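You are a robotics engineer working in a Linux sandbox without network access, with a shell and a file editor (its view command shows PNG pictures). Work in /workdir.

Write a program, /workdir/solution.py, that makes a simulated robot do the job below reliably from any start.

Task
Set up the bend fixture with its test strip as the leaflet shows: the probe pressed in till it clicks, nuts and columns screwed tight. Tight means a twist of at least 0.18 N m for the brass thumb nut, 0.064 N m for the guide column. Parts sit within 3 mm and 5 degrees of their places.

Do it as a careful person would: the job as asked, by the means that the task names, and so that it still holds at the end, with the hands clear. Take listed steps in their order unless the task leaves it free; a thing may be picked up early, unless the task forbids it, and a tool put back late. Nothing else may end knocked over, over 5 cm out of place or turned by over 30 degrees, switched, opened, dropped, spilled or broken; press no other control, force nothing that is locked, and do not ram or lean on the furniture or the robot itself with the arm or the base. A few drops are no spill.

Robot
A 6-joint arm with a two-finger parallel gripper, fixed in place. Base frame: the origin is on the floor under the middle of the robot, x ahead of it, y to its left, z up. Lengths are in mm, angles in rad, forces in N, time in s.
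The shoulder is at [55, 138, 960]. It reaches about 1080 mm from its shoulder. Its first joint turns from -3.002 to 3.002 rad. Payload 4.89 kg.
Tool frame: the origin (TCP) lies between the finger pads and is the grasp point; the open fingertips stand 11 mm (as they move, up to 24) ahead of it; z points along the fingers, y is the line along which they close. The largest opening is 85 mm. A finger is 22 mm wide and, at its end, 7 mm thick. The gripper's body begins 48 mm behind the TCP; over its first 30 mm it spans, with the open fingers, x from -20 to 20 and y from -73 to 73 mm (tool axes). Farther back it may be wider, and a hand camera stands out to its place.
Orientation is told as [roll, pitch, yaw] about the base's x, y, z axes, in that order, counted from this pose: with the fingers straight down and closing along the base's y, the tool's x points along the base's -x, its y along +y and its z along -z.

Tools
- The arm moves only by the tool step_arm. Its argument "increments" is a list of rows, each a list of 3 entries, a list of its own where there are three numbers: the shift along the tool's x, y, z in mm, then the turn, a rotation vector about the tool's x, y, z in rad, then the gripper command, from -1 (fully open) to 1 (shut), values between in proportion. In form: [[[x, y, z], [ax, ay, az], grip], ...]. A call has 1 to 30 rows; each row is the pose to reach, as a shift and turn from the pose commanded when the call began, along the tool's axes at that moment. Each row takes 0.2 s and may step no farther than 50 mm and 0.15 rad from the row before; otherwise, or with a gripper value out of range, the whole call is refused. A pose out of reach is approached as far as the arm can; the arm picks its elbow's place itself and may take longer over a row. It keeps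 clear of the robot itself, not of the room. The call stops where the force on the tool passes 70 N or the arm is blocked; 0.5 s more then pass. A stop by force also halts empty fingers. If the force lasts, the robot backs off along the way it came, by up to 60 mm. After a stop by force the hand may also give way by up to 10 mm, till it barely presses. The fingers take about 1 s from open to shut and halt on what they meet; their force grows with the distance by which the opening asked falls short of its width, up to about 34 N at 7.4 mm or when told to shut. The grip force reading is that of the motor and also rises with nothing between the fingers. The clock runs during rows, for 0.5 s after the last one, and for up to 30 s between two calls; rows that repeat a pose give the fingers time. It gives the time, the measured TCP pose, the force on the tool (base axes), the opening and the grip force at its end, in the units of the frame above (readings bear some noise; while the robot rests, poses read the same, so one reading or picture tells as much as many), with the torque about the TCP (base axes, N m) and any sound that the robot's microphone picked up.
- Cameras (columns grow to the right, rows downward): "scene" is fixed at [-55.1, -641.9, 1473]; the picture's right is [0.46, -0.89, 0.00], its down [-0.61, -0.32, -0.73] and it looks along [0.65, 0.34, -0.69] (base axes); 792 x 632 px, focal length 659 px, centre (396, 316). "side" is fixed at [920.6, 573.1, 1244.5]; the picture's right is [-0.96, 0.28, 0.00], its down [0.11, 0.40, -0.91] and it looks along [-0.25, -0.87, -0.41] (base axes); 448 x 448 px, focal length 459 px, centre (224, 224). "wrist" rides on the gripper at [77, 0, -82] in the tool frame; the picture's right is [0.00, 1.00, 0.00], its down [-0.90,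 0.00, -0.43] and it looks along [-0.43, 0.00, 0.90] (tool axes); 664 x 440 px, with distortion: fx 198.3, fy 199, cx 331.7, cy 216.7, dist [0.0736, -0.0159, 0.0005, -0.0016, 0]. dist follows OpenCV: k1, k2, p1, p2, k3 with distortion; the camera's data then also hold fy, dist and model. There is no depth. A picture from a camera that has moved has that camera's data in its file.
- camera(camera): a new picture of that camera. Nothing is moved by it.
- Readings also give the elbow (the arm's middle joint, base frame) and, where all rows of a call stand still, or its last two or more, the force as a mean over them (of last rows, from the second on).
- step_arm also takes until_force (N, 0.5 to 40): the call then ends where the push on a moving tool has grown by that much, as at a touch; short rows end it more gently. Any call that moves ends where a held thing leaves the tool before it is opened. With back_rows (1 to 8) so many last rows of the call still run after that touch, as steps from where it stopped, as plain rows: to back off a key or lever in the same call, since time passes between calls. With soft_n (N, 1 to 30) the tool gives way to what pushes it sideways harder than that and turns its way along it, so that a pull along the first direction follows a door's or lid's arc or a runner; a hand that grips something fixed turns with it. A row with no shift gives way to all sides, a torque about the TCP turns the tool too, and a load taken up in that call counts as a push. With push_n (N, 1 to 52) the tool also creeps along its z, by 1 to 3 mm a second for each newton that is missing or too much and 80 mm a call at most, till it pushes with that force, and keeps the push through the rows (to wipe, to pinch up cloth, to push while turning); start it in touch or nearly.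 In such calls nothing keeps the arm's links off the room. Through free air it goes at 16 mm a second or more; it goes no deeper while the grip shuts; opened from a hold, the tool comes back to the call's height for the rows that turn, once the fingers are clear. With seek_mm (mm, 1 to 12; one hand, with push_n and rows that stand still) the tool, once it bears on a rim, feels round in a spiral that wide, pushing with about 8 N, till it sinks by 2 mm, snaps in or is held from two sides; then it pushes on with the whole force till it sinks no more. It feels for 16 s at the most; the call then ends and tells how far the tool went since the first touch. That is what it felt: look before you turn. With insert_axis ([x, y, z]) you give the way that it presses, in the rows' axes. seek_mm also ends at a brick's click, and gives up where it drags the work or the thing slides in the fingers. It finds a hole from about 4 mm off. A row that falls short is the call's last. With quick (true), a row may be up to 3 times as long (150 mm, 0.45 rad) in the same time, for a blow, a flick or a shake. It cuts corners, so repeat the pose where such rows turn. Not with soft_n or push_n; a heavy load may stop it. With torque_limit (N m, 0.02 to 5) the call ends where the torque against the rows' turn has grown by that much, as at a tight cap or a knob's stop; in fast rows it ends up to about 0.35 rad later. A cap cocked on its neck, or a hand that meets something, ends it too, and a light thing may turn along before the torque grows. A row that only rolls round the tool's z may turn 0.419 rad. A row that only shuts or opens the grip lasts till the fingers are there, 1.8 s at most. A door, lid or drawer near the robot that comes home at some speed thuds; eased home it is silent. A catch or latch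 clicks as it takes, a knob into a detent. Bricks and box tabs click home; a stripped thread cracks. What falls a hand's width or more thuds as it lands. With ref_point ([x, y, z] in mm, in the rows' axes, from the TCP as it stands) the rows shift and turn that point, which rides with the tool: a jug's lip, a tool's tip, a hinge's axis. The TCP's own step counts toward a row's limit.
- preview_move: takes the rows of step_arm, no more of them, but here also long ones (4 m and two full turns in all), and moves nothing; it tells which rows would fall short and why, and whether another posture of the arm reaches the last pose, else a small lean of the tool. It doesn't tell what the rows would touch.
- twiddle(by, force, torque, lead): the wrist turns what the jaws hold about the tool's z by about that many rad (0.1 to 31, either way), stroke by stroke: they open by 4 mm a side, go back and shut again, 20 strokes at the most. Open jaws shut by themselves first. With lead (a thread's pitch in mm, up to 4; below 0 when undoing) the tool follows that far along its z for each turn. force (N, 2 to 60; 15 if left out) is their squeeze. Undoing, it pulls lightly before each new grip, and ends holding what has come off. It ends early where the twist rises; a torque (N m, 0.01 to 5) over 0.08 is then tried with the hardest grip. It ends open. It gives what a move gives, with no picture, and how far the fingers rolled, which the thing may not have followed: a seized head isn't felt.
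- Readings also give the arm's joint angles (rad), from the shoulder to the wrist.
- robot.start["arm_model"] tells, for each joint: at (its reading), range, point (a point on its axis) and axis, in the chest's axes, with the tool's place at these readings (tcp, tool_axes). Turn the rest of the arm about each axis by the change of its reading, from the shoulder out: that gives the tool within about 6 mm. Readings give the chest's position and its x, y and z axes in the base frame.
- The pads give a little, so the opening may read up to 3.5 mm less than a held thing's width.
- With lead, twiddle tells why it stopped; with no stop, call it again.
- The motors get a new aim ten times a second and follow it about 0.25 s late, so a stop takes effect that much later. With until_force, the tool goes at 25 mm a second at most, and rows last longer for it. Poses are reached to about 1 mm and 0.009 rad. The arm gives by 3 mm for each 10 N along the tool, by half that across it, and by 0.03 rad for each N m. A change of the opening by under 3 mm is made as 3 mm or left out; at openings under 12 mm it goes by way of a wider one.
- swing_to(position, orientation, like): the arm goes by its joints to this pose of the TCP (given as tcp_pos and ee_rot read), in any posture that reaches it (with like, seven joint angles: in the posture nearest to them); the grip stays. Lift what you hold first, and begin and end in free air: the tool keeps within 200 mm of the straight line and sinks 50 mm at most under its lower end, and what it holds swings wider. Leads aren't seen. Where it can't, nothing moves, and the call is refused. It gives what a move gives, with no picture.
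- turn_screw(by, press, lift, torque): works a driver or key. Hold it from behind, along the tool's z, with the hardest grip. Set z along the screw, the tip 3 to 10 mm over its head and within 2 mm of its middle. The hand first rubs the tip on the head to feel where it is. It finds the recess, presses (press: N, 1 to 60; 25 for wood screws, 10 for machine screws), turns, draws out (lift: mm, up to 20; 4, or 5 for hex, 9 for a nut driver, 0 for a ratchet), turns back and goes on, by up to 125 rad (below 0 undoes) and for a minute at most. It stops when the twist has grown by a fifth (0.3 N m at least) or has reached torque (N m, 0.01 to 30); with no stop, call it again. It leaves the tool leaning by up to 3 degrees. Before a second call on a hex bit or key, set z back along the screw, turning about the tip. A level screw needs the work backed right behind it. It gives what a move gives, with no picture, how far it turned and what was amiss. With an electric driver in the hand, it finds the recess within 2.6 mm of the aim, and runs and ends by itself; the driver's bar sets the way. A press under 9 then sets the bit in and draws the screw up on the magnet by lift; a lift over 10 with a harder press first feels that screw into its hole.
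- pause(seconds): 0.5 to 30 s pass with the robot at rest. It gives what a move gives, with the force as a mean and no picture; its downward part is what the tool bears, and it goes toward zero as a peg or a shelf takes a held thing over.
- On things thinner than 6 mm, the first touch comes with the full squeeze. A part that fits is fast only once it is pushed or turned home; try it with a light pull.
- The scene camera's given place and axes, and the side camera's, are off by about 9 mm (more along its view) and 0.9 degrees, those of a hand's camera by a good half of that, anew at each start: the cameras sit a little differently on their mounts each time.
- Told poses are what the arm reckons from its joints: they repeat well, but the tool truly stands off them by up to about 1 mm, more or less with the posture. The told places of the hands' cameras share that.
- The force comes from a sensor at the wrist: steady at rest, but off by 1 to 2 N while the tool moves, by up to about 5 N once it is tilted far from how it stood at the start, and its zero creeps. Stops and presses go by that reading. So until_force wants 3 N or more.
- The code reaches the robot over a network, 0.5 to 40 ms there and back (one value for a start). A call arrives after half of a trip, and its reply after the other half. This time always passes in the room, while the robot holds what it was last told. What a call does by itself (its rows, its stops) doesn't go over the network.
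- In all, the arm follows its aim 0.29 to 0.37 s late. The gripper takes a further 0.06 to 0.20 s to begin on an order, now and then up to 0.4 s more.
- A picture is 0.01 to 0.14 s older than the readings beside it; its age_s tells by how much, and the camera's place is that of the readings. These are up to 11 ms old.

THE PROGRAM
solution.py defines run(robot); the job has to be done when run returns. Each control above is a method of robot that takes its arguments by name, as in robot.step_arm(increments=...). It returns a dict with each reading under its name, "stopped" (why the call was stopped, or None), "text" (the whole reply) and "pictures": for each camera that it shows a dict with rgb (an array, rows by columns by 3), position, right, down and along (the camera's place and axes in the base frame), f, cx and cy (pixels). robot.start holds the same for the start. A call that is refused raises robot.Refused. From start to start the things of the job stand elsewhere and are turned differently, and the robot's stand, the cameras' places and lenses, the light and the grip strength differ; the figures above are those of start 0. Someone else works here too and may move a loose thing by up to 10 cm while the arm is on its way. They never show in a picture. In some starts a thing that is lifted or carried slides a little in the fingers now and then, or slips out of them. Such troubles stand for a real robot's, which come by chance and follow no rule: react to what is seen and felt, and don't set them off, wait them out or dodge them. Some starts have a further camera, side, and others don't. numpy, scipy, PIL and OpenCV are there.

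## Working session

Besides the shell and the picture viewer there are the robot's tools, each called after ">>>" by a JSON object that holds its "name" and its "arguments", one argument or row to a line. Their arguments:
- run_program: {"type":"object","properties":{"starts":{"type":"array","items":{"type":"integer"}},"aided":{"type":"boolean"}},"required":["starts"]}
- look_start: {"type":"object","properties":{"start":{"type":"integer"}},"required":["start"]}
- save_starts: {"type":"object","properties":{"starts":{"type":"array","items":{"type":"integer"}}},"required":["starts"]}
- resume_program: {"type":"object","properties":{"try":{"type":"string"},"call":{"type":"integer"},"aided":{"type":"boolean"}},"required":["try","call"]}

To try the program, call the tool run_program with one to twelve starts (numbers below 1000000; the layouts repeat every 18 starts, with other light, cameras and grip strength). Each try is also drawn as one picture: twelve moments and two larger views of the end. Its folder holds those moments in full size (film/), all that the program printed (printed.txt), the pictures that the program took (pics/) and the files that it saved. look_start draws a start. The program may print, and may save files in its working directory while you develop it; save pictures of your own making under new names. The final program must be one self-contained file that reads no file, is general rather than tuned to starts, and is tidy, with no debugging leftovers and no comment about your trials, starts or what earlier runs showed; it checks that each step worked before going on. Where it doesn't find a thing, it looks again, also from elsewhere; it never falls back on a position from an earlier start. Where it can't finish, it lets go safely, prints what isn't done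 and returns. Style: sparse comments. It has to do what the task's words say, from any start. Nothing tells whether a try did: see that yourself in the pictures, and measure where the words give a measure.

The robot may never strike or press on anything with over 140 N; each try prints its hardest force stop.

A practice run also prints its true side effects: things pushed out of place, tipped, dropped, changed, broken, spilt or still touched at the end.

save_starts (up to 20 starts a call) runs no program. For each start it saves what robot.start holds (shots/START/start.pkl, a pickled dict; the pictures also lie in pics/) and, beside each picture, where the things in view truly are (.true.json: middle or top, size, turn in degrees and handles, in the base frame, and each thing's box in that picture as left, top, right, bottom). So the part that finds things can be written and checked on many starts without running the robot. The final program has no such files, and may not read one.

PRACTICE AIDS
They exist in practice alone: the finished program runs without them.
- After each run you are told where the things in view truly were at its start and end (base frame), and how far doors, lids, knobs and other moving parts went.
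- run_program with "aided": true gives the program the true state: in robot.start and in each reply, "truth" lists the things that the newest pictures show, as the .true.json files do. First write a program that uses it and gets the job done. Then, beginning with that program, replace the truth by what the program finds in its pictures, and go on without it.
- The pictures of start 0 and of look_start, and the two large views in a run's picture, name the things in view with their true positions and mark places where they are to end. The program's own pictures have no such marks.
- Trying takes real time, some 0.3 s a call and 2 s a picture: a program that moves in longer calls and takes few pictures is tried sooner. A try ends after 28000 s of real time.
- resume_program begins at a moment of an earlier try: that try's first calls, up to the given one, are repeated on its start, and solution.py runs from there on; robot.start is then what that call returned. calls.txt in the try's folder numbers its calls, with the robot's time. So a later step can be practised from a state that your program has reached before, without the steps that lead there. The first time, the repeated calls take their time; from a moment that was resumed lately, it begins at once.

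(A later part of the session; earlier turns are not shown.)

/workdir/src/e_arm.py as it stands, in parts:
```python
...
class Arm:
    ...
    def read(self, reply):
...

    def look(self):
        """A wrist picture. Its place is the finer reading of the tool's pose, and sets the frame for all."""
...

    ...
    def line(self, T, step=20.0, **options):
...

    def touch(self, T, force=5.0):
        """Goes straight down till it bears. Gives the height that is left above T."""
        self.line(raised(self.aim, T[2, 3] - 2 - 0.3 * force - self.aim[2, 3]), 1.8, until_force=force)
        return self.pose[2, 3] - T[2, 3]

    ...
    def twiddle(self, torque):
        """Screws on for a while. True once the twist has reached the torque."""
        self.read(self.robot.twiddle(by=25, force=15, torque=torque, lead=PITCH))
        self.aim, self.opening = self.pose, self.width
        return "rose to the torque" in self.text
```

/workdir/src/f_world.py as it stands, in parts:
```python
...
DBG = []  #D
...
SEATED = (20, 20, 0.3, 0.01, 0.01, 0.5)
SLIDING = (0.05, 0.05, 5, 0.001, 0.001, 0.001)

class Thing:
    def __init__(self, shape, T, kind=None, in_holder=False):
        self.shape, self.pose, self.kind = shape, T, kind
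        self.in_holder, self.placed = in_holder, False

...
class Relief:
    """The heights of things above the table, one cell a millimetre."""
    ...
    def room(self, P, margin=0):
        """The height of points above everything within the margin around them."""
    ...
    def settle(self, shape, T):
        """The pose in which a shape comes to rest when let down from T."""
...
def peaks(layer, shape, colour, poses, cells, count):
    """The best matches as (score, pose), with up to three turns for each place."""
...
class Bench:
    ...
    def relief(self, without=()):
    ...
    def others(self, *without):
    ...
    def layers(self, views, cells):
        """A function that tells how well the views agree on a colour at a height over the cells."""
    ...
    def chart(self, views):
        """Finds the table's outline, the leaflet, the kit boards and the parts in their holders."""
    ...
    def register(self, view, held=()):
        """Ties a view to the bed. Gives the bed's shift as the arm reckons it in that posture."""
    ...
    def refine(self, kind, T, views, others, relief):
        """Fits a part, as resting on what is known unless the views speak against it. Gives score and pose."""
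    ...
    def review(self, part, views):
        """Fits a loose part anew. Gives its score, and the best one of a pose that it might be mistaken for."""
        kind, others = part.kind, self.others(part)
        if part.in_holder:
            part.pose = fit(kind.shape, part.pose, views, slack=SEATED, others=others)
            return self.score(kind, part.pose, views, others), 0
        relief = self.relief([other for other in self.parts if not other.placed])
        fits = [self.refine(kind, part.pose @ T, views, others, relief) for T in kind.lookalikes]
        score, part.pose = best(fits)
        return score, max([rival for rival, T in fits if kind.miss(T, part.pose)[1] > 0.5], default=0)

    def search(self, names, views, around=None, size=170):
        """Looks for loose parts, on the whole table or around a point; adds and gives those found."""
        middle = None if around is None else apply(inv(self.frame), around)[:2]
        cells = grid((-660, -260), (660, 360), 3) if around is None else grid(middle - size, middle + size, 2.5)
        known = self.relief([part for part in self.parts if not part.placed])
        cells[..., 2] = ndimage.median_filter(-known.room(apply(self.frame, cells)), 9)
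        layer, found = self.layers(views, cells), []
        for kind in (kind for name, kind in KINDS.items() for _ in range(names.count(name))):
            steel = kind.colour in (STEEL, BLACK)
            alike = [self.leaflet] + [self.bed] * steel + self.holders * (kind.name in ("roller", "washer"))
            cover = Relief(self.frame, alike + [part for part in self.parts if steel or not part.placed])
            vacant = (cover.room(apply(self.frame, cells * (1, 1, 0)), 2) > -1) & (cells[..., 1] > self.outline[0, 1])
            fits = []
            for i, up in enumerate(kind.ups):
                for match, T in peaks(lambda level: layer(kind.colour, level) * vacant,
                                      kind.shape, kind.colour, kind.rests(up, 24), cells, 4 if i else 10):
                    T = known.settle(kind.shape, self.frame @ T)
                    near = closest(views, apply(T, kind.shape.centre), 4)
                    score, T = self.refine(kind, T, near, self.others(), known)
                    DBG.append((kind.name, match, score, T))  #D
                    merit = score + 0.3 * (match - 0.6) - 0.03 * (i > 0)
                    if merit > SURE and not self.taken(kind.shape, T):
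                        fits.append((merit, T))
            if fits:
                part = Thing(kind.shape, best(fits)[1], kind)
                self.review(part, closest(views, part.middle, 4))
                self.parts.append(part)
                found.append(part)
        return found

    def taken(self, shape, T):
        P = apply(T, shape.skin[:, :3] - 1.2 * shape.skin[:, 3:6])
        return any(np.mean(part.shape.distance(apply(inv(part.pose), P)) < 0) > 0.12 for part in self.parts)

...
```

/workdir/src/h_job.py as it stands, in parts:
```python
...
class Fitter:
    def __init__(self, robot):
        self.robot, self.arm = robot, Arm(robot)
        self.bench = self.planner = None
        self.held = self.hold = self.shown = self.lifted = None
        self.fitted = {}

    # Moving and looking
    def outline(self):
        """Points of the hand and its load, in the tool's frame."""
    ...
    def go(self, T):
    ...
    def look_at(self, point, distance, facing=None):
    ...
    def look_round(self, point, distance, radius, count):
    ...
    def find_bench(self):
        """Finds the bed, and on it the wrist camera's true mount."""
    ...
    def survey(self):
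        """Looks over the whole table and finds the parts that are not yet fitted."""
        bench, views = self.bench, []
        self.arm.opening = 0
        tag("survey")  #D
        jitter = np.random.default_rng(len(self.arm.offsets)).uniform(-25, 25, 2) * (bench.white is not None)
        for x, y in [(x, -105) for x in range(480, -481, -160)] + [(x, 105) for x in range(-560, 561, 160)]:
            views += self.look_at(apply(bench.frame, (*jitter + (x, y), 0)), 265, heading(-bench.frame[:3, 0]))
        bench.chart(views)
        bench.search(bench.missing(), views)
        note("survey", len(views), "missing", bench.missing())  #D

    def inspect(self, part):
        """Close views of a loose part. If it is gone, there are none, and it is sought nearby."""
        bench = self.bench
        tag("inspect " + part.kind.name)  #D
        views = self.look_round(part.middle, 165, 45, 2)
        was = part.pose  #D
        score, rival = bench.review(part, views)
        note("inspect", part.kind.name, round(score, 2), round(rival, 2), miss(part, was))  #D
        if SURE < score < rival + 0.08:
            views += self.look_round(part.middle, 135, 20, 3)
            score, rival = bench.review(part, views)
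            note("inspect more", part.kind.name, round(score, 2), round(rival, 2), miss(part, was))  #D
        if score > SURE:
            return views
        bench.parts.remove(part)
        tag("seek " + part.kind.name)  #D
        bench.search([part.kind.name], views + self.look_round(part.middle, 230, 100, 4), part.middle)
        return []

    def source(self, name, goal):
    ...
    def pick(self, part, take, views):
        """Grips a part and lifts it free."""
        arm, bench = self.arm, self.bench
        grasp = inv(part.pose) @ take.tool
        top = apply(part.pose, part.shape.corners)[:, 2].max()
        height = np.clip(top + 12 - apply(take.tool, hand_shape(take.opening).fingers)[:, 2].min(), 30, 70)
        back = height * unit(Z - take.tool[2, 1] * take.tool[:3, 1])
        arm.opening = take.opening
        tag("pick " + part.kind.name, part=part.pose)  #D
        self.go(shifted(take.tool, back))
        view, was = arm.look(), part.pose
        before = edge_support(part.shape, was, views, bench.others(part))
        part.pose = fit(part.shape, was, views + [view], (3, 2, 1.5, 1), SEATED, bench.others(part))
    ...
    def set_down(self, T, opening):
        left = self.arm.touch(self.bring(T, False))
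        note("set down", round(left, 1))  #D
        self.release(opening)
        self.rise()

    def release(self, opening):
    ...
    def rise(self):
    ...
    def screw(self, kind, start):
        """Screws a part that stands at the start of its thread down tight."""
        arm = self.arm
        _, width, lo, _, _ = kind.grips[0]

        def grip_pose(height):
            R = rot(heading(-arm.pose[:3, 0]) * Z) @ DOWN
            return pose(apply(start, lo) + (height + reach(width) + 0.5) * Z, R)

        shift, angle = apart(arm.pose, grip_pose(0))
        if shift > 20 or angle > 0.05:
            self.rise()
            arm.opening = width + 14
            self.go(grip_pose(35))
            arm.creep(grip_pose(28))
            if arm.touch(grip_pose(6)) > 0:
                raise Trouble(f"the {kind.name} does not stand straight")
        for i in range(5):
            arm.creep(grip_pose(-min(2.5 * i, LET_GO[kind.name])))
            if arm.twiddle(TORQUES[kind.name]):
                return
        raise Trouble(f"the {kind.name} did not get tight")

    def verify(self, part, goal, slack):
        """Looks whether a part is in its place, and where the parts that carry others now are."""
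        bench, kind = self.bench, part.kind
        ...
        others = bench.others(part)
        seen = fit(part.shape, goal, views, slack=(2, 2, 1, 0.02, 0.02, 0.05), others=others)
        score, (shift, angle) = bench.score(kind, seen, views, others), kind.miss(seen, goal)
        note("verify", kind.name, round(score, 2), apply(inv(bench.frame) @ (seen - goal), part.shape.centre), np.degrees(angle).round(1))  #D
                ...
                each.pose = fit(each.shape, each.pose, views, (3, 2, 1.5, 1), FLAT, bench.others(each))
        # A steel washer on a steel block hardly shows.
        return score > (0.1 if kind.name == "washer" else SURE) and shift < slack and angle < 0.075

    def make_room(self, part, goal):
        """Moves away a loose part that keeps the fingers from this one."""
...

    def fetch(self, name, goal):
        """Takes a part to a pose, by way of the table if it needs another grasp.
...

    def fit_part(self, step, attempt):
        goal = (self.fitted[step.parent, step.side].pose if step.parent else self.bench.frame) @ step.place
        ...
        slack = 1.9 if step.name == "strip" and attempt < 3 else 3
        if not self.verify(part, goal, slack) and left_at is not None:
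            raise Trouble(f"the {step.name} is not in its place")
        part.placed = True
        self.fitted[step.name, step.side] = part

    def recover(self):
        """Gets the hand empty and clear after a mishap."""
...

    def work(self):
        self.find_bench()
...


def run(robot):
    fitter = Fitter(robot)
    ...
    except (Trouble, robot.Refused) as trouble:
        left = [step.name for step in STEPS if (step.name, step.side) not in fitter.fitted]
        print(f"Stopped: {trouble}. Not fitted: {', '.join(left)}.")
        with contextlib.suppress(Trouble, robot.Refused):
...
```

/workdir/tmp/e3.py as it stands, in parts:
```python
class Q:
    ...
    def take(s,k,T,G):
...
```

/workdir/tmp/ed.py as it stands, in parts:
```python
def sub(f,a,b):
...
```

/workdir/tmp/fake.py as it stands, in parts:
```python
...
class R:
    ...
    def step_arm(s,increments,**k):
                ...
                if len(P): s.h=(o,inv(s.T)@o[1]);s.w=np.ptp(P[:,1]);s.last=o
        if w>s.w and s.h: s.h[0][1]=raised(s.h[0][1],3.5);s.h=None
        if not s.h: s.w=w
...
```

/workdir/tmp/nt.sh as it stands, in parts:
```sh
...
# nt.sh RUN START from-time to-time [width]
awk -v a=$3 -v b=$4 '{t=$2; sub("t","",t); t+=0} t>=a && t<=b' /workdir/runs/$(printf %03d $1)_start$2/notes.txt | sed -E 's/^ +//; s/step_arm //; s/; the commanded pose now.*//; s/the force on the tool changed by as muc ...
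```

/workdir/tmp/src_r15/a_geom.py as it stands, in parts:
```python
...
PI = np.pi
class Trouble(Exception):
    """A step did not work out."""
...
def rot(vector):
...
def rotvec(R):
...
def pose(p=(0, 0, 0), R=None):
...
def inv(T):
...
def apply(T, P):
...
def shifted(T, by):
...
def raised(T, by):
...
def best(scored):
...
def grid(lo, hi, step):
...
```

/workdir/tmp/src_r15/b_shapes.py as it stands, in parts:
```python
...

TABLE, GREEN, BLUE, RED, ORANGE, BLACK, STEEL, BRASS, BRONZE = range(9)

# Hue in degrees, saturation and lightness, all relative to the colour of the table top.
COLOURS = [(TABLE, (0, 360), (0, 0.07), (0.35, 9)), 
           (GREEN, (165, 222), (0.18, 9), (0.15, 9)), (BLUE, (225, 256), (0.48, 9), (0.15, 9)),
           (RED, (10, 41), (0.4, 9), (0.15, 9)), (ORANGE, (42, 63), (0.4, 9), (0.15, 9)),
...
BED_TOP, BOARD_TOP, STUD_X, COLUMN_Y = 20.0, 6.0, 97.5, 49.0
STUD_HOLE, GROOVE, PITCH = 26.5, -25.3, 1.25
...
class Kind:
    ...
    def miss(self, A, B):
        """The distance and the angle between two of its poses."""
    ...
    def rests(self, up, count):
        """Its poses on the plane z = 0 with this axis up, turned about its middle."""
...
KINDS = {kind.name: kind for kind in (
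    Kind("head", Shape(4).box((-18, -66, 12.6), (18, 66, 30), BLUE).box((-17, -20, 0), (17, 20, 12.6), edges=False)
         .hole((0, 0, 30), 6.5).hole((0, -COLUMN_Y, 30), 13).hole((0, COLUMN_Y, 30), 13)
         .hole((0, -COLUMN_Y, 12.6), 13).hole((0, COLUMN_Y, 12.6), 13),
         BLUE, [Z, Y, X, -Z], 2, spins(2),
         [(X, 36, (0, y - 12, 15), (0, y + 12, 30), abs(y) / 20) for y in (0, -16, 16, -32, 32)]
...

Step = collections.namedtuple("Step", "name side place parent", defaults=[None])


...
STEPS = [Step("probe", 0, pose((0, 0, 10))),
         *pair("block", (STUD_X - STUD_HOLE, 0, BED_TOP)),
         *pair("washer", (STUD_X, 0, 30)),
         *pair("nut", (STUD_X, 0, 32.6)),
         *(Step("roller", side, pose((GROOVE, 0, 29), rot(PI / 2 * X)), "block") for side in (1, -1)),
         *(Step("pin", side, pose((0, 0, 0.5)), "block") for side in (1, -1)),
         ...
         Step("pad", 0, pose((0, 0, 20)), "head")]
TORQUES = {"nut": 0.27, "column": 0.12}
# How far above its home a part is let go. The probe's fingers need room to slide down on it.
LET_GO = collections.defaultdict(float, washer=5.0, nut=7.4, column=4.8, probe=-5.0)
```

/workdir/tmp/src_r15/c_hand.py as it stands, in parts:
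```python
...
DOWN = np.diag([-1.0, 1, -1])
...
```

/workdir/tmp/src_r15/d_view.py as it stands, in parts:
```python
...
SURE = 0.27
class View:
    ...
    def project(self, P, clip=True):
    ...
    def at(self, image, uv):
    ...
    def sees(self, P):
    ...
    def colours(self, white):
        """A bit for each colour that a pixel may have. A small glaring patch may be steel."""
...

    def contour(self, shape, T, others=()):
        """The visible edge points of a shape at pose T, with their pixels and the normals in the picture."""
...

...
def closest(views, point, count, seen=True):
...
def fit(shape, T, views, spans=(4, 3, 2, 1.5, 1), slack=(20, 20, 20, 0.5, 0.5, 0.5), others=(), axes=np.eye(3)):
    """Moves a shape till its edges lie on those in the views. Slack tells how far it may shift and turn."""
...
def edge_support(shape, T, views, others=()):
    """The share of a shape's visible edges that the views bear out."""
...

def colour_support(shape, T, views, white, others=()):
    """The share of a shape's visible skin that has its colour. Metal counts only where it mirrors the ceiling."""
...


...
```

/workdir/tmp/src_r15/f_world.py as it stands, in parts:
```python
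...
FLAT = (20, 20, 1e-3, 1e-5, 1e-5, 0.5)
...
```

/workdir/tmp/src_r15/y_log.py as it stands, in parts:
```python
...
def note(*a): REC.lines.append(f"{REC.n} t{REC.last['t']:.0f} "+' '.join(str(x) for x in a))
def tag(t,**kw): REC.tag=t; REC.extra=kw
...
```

```bash
cd /workdir; for s in 37 45 51; do grep -B3 -A4 "slipped" runs/015_start$s/notes.txt | sed -E 's/ F\[.*M\[[^]]*\]//; s/^ +//' | cut -c1-130; done; cd tmp; python3 - <<'E'
from ed import sub
sub('e_arm.py','''    def touch(self, T, force=5.0):
        """Goes straight down till it bears. Gives the height that is left above T."""
        self.line(raised(self.aim, T[2, 3] - 2 - 0.3 * force - self.aim[2, 3]), 1.8, until_force=force)''','''    def touch(self, T, force=5.0):
        """Goes straight down till it bears, at most a little past T. Gives the height that is left above T."""
        self.line(raised(self.aim, T[2, 3] - 10 - self.aim[2, 3]), 1.8, until_force=force)''')
sub('h_job.py','if arm.touch(grip_pose(6)) > 0:','if not arm.line(grip_pose(3), 2, until_force=8):')
sub('b_shapes.py','BRASS, BRONZE = range(9)','BRASS, BRONZE, CHANGED = range(10)')
sub('b_shapes.py','(0.35, 9)), \n','(0.35, 9)),\n')
sub('d_view.py','''    def contour(self, shape, T, others=()):''','''    def compare(self, old, table, white):
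        """Marks what has changed since an older view from the same place."""
        P = apply(table, grid((-600, -250), (600, 250), 25).reshape(-1, 3) + BED_TOP * Z)
        P = P[self.sees(P) & old.sees(P)]
        warp = cv2.findHomography(old.project(P), self.project(P))[0]
        now, then = (cv2.GaussianBlur(rgb, (0, 0), 1) + 3
                     for rgb in (self.rgb, cv2.warpPerspective(old.rgb, warp, self.free.shape[::-1])))
        then *= np.median((now / then)[self.free], 0)
        change = np.maximum(now - cv2.dilate(then, None), cv2.erode(then, None) - now) - 0.06 * then
        changed = cv2.morphologyEx((change.max(2) > 5).astype(np.uint16), cv2.MORPH_CLOSE, np.ones((4, 4)))
        self.classes = self.colours(white) | changed << CHANGED

    def contour(self, shape, T, others=()):''')
sub('d_view.py','''def colour_support(''','''def slid_lengthwise(shape, T, views, others):
    """The best pose along the line of a shape's length, which a fit of its long edges leaves open."""
    size = np.ptp(shape.corners, axis=0)
    poses = [shifted(T, d * T[:3, size.argmax()]) for d in np.arange(-size.max() / 3, size.max() / 3, 1.3)]
    return max(poses, key=lambda T: edge_support(shape, T, views, others))


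def colour_support(''')
sub('f_world.py','''        score, part.pose = best(fits)
''','''        score, T = self.refine(kind, slid_lengthwise(kind.shape, best(fits)[1], views, others), views, others, relief)
        score, part.pose = best(fits + [(score - 0.04, T)])
''')
sub('f_world.py','self.in_holder, self.placed = in_holder, False','self.in_holder, self.placed, self.upset = in_holder, False, False')
s=open('../src/f_world.py').read(); a=s.index('    def search('); b=s.index('    def taken(')
s=s[:a]+'''    def search(self, names, views, compared=(), last=None):
        """Looks for loose parts, on the whole table or around one's last pose, by colour and by what has changed."""
        cells = grid((-660, -260), (660, 360), 3)
        if last is not None:
            middle = apply(inv(self.frame), last[:3, 3])[:2]
            cells = grid(middle - 180, middle + 180, 2.5)
        known = self.relief([part for part in self.parts if not part.placed])
        cells[..., 2] = ndimage.median_filter(-known.room(apply(self.frame, cells)), 9)
        layer, changes = self.layers(views, cells), self.layers(compared, cells)
        for kind in (kind for name, kind in KINDS.items() for _ in range(names.count(name))):
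            steel = kind.colour in (STEEL, BLACK)
            alike = [self.leaflet] + [self.bed] * steel + self.holders * (kind.name in ("roller", "washer"))
            cover = Relief(self.frame, alike + [part for part in self.parts if steel or not part.placed])
            vacant = (cover.room(apply(self.frame, cells * (1, 1, 0)), 2) > -1) & (cells[..., 1] > self.outline[0, 1])
            signs = [lambda level: layer(kind.colour, level) * vacant]
            signs += [functools.partial(changes, CHANGED)] * bool(compared)
            guesses = [(0.3 * (match - 0.6) - 0.03 * (i > 0), known.settle(kind.shape, self.frame @ T))
                       for sign in signs for i, up in enumerate(kind.ups)
                       for match, T in peaks(sign, kind.shape, kind.colour, kind.rests(up, 24), cells, 4 if i else 10)]
            fits = []
            for bonus, T in guesses + [(0, last)] * (last is not None):
                score, T = self.refine(kind, T, closest(views, apply(T, kind.shape.centre), 4), self.others(), known)
                DBG.append((kind.name, bonus, score, T))  #D
                if score + bonus > SURE and not self.taken(kind.shape, T):
                    fits.append((score + bonus, T))
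            if fits:
                part = Thing(kind.shape, best(fits)[1], kind)
                self.review(part, closest(views, part.middle, 4))
                self.parts.append(part)

'''+s[b:]
open('../src/f_world.py','w').write(s)
sub('h_job.py','''        if score > SURE:
            return views
        bench.parts.remove(part)
        tag("seek " + part.kind.name)  #D
        bench.search([part.kind.name], views + self.look_round(part.middle, 230, 100, 4), part.middle)
        return []
''','''        if score > (0.55 if part.upset else SURE):
            return views
        bench.parts.remove(part)
        tag("seek " + part.kind.name, part=part.pose)  #D
        views += self.look_round(part.middle, 210, 90, 4)
        compared = [self.look_again(old) for old in closest(self.overview + self.latest, part.middle, 3)]
        bench.search([part.kind.name], views + compared, compared, part.pose)
        return []

    def look_again(self, old):
        self.arm.opening = min(85.0, old.width)
        self.go(old.tool)
        REC.extra["old"] = old.told  #D
        view = self.arm.look()
        view.compare(old, self.bench.frame, self.bench.white)
        return view
''')
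sub('h_job.py','''        self.fitted = {}
''','''        self.fitted, self.overview, self.latest = {}, [], []
''')
sub('h_job.py','''        bench.chart(views)
''','''        self.overview = self.overview or views
        bench.chart(views)
''')
sub('h_job.py','''        grasp = inv(part.pose) @ take.tool
''','''        grasp, part.upset = inv(part.pose) @ take.tool, True
''')
sub('h_job.py','''        self.release(opening)
        self.rise()
''','''        self.held.upset = abs(left) > 3
        self.release(opening)
        self.rise()
''')
sub('h_job.py','''        seen = fit(part.shape, goal, views, slack=(2, 2, 1, 0.02, 0.02, 0.05), others=others)
''','''        seen = fit(part.shape, goal, views, slack=FITTED, others=others)
        if kind.name == "strip":
            seen = fit(part.shape, slid_lengthwise(part.shape, seen, views, others), views, slack=FITTED, others=others)
''')
sub('f_world.py','SLIDING = ','FITTED = (2, 2, 1, 0.02, 0.02, 0.05)\nSLIDING = ')
sub('h_job.py','''        # A steel washer on a steel block hardly shows.
        return score > (0.1 if kind.name == "washer" else SURE) and shift < slack and angle < 0.075
''','''        # A steel washer on a steel block hardly shows.
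        return score > (0.1 if kind.name == "washer" else 0.4) and shift < slack and angle < 0.075, views
''')
sub('h_job.py','''        if not self.verify(part, goal, slack) and left_at is not None:
            raise Trouble(f"the {step.name} is not in its place")
''','''        good, views = self.verify(part, goal, slack)
        if not good and left_at is not None:
            raise Trouble(f"the {step.name} is not in its place")
        tag("overview")  #D
        self.latest = views + self.look_at(apply(self.bench.frame, 30 * Z), 220)
''')
sub('e_arm.py','''        return "rose to the torque" in self.text''','''        if "nothing" in self.text and "hold" in self.text:
            raise Trouble("there was nothing to screw on")
        return "rose to the torque" in self.text''')
E
grep -h "twiddle" ../runs/015_start40/notes.txt | tail -3 | cut -c150-400; grep -h "twiddle" ../runs/015_start*/notes.txt | grep -o "stopped.*" | sort | uniq -c
```

```text
289 t755 hover 0.51 0.6 1.3mm 2.1deg
294 t760 width 54.1 off [ 0.07 -0.31  0.17]
#296 t764.6 step_arm {} p[660.7, -199.5, 823.9] w43.2 stopped in row 11: the held thing left the tool
296 t765 !! Trying again: a part slipped from the fingers.
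301 t770 inspect roller 0.03 0 2.1mm 5.4deg
313 t783 inspect roller 0.58 0 1.2mm 0.7deg
313 t783 move 0.1 True 0 0 68
315 t785 hover 0.58 0.63 0.1mm 0.2deg
262 t687 hover 0.61 0.57 0.1mm 0.2deg
267 t693 width 54.1 off [ 0.26 -0.85  0.31]
#269 t696.0 step_arm {} p[467.9, -282.1, 840.4] w46.0 stopped in row 6: the held thing left the tool
269 t696 !! Trying again: a part slipped from the fingers.
274 t702 inspect roller 0.06 0 1.2mm 5.3deg
286 t715 inspect roller 0.6 0 0.5mm 0.4deg
286 t715 move 0.6 True 9 0 68
288 t717 hover 0.6 0.48 0.1mm 0.2deg
97 t172 hover 0.64 0.63 0.1mm 0.0deg
102 t178 width 40.0 off [ 0.78 -0.1   0.39]
#104 t182.5 step_arm {} p[651.1, -223.1, 839.2] w31.7 stopped in row 10: the held thing left the tool
104 t182 !! Trying again: a part slipped from the fingers.
109 t188 inspect block 0.06 0.05 5.1mm 90.1deg
121 t205 inspect block 0.64 0.36 0.1mm 0.1deg
121 t205 move 0.6 True 0 0 54
123 t207 hover 0.64 0.67 0.1mm 0.4deg
--
543 t1358 hover 0.56 0.67 0.2mm 0.7deg
548 t1364 width 25.9 off [-0.12  0.    0.06]
#550 t1367.2 step_arm {} p[597.0, -183.5, 909.9] w16.8 heard: thud | stopped in row 6: the held thing left the tool
550 t1367 !! Trying again: a part slipped from the fingers.
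555 t1373 inspect pad 0.01 0.0 1.0mm 171.4deg
567 t1387 inspect pad 0.61 0.4 0.2mm 0.1deg
567 t1387 move 3.8 True 45 45 40
569 t1390 hover 0.61 0.7 0.2mm 0.1deg
0.0 fingers rolled: 0.0 | strokes: 0 | stopped: the jaws are shut, and hold nothing
5.2 fingers rolled: 18.326 | strokes: 7
.2 fingers rolled: 6.702 | strokes: 5 | stopped: the twist at the wrist rose to the torque asked for
      1 stopped: the grip shut on nothing
      9 stopped: the jaws are shut, and hold nothing
     47 stopped: the twist at the wrist rose to the torque asked for
```

```bash
cd /workdir/tmp; python3 - <<'E'
from ed import sub
sub('e_arm.py','''        self.read(self.robot.twiddle(by=25, force=15, torque=torque, lead=PITCH))
''','''        stop = self.read(self.robot.twiddle(by=25, force=15, torque=torque, lead=PITCH))["stopped"] or ""
''')
sub('e_arm.py','if "nothing" in self.text and "hold" in self.text:','if "nothing" in stop:')
s=open('../src/h_job.py').read(); a=s.index('    def verify('); b=s.index('    def make_room(')
s=s[:a]+'''    def verify(self, part, step):
        """Looks whether a part is in its place, and where the parts that carry others now are."""
        bench, kind, goal = self.bench, part.kind, self.goal(step)
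        tag("verify " + kind.name, target=goal)  #D
        part.pose = goal
        views = self.look_round(part.middle, 150, 45, 2)
        for view in views:
            bench.register(view)
        others = bench.others(part)
        seen = fit(part.shape, goal, views, slack=FITTED, others=others)
        slack = 3
        if kind.name == "strip":
            # It has play enough to lie nearly 3 mm off, so it is worth laying again.
            seen = fit(part.shape, slid_lengthwise(part.shape, seen, views, others), views, slack=FITTED, others=others)
            slack = 1.9 if self.mishaps[step.key] < 4 else 3
        score, (shift, angle) = bench.score(kind, seen, views, others), kind.miss(seen, goal)
        note("verify", kind.name, round(score, 2), apply(inv(bench.frame) @ (seen - goal), part.shape.centre), np.degrees(angle).round(1))  #D
        for each in [part] + [other for (name, _), other in self.fitted.items() if name in ("block", "head")]:
            if np.linalg.norm(each.middle - part.middle) < 60:
                each.pose = fit(each.shape, each.pose, views, (3, 2, 1.5, 1), FLAT, bench.others(each))
        # A steel washer on a steel block hardly shows.
        return score > (0.1 if kind.name == "washer" else 0.4) and shift < slack and angle < 0.075

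'''+s[b:]
a=s.index('    def fit_part('); b=s.index('    def recover(')
s=s[:a]+'''    def goal(self, step):
        return (self.fitted[step.parent, step.side].pose if step.parent else self.bench.frame) @ step.place

    def fit_part(self, step):
        start = raised(self.goal(step), LET_GO[step.name])
        part, left_at = self.fetch(step.name, start)
        if step.name in TORQUES:
            self.screw(part.kind, start if left_at is None else left_at)
        self.rise()
        if not self.verify(part, step) and left_at is not None:
            raise Trouble(f"the {step.name} is not in its place")
        part.placed, self.fitted[step.key] = True, part

    def audit(self):
        """Checks the parts that sit loosely on the fixture and can still be got at."""
        for step in STEPS:
            part, cover = self.fitted.get(step.key), COVERS.get(step.name)
            if part and step.name in COVERS and cover not in self.fitted and not self.verify(part, step):
                print(f"The {step.name} has been moved from its place.")
                part.placed = False
                del self.fitted[step.key]

'''+s[b:]
a=s.index('    def work('); b=s.index('def run(')
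s=s[:a]+'''    def left(self):
        return [step for step in STEPS if step.key not in self.fitted]

    def work(self):
        self.find_bench()
        self.survey()
        shaken = False
        while self.left():
            step = self.left()[0]
            note("== STEP", step.name, step.side)  #D
            try:
                if shaken:
                    self.recover()
                self.fit_part(step)
                if shaken:
                    self.audit()
                tag("overview")  #D
                self.latest, shaken = self.look_round(apply(self.bench.frame, 30 * Z), 200, 60, 2), False
            except Trouble as trouble:
                self.mishaps[step.key] += 1
                if self.mishaps[step.key] > 7:
                    raise
                print(f"Trying again: {trouble}.")
                shaken = True
        self.go(self.bench.frame @ pose((0, -80, 300), rot(PI / 2 * Z) @ DOWN))


'''+s[b:]
open('../src/h_job.py','w').write(s)
sub('h_job.py','''        left = [step.name for step in STEPS if (step.name, step.side) not in fitter.fitted]
        print(f"Stopped: {trouble}. Not fitted: {', '.join(left)}.")''','''        print(f"Stopped: {trouble}. Not fitted: {', '.join(step.name for step in fitter.left())}.")''')
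sub('h_job.py','''{}, [], []
''','''{}, [], []
        self.mishaps = collections.Counter()
''')
sub('b_shapes.py','''Step = collections.namedtuple("Step", "name side place parent", defaults=[None])
''','''
class Step:
    def __init__(self, name, side, place, parent=None):
        self.name, self.side, self.place, self.parent = name, side, place, parent
        self.key = name, side
''')
sub('b_shapes.py','''TORQUES = ''','''# The parts that a knock can move, and what bars the way to them later.
COVERS = {"roller": ("strip", 0), "pin": None, "strip": ("head", 0)}
TORQUES = ''')
E
cat > inj.py <<'E'

# practice drops: the hand is opened once for some parts at a random moment
RNG=np.random.default_rng()
_pick=Fitter.pick; _rows=Arm.rows; DROP=dict(left=None,done=set())
P_DROP=0.55
def pick(s,part,take,views):
    DROP['left']=None; _pick(s,part,take,views)
    k=s.left()[0].key
    if k not in DROP['done']:
        DROP['done'].add(k)
        if RNG.random()<P_DROP: DROP['left']=RNG.choice([0,0,0,0,1,3]); DROP['name']=k[0]
def rows(s,poses,**o):
    if s.loaded and DROP['left'] is not None:
        if DROP['left']==0:
            DROP['left']=None; poses=list(poses); k=int(RNG.random()**0.6*len(poses)) if 'until_force' not in o else RNG.integers(0,4)
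            g=lambda w:float(np.clip(1-w/42.5,-1,1)); steps=[inv(s.aim)@T for T in (poses+poses[-1:]*3)[:k+3]]
            s.read(s.robot.step_arm(increments=[[T[:3,3].tolist(),rotvec(T).tolist(),g(s.opening+(15 if i>=k else 0))] for i,T in enumerate(steps)]))
            s.aim=s.aim@steps[-1]; s.loaded=False; _rows(s,[s.aim]); note('DROP',DROP['name'],k,len(poses),apply(inv(REC.F.bench.frame),s.pose[:3,3]).round())
            raise Trouble('drop '+DROP['name'])
        DROP['left']-=1
    return _rows(s,poses,**o)
Fitter.pick=pick; Arm.rows=rows
_fp=Fitter.fit_part; _sv=Fitter.survey
def fp(s,step):
    try: return _fp(s,step)
    except Trouble as t:
        if s.mishaps[step.key]>=4 or 'was found' in str(t):
            print('SKIP',step.name,t)
            if s.held: s.recover()
            p=Thing(KINDS[step.name].shape,s.goal(step),KINDS[step.name]); p.placed=True; s.fitted[step.key]=p; COVERS.pop(step.name,0)
            if step.name in('block','roller','strip','head'): s.mishaps[step.key]=9; raise
        else: raise
Fitter.fit_part=fp
_pr=print
def print(*a): note('!!',*a) if str(a[0]).startswith('Trying') else _pr(*a)
E
cd ..; ./mk.sh tmp/inj.py; cd tmp; sed -i 's/s.h\[0\]\[1\]=raised(s.h\[0\]\[1\],3.5)/s.h[0][1]=raised(s.h[0][1],{805:0}.get(0,5 if s.h[0][0] is KINDS["washer"].shape else 15 if s.h[0][0] is KINDS["probe"].shape and s.h[0][1][2,2]>.9 else 10))/' fake.py; timeout 400 python3 fake.py 12 2>&1 | tail -15;  grep -E "DROP|!!" notes.txt | cut -c1-100 | head -20
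```

```text
t164 SKIP probe no probe was found
t458 SKIP washer no washer was found
t735 SKIP washer no washer was found
t1084 SKIP pin no pin was found
t1090 The roller has been moved from its place.
t1092 The roller has been moved from its place.
t1185 SKIP roller no roller was found
t1185 Stopped: no roller was found. Not fitted: roller, pin, strip, column, column, head, bush, bush, pad.
349.8805470466614
61 t74 DROP probe 15 23 [ -0. 128.  62.]
61 t74 !! Trying again: drop probe.
156 t164 !! SKIP probe no probe was found
210 t228 !! Trying again: the block is not in its place.
280 t299 DROP washer 3 15 [98. -1. 61.]
280 t299 !! Trying again: drop washer.
322 t348 !! Trying again: the washer is not in its place.
419 t458 !! SKIP washer no washer was found
525 t578 !! Trying again: the washer is no longer where it was.
658 t735 !! SKIP washer no washer was found
688 t763 !! Trying again: the nut is not in its place.
734 t808 !! Trying again: the nut is no longer where it was.
861 t952 !! Trying again: the pin is not in its place.
903 t1003 !! Trying again: the pin is not in its place.
982 t1084 !! SKIP pin no pin was found
986 t1090 !! The roller has been moved from its place.
990 t1092 !! The roller has been moved from its place.
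1090 t1185 !! SKIP roller no roller was found
1090 t1185 !! Stopped: no roller was found. Not fitted: roller, pin, strip, column, column, head, bu
```

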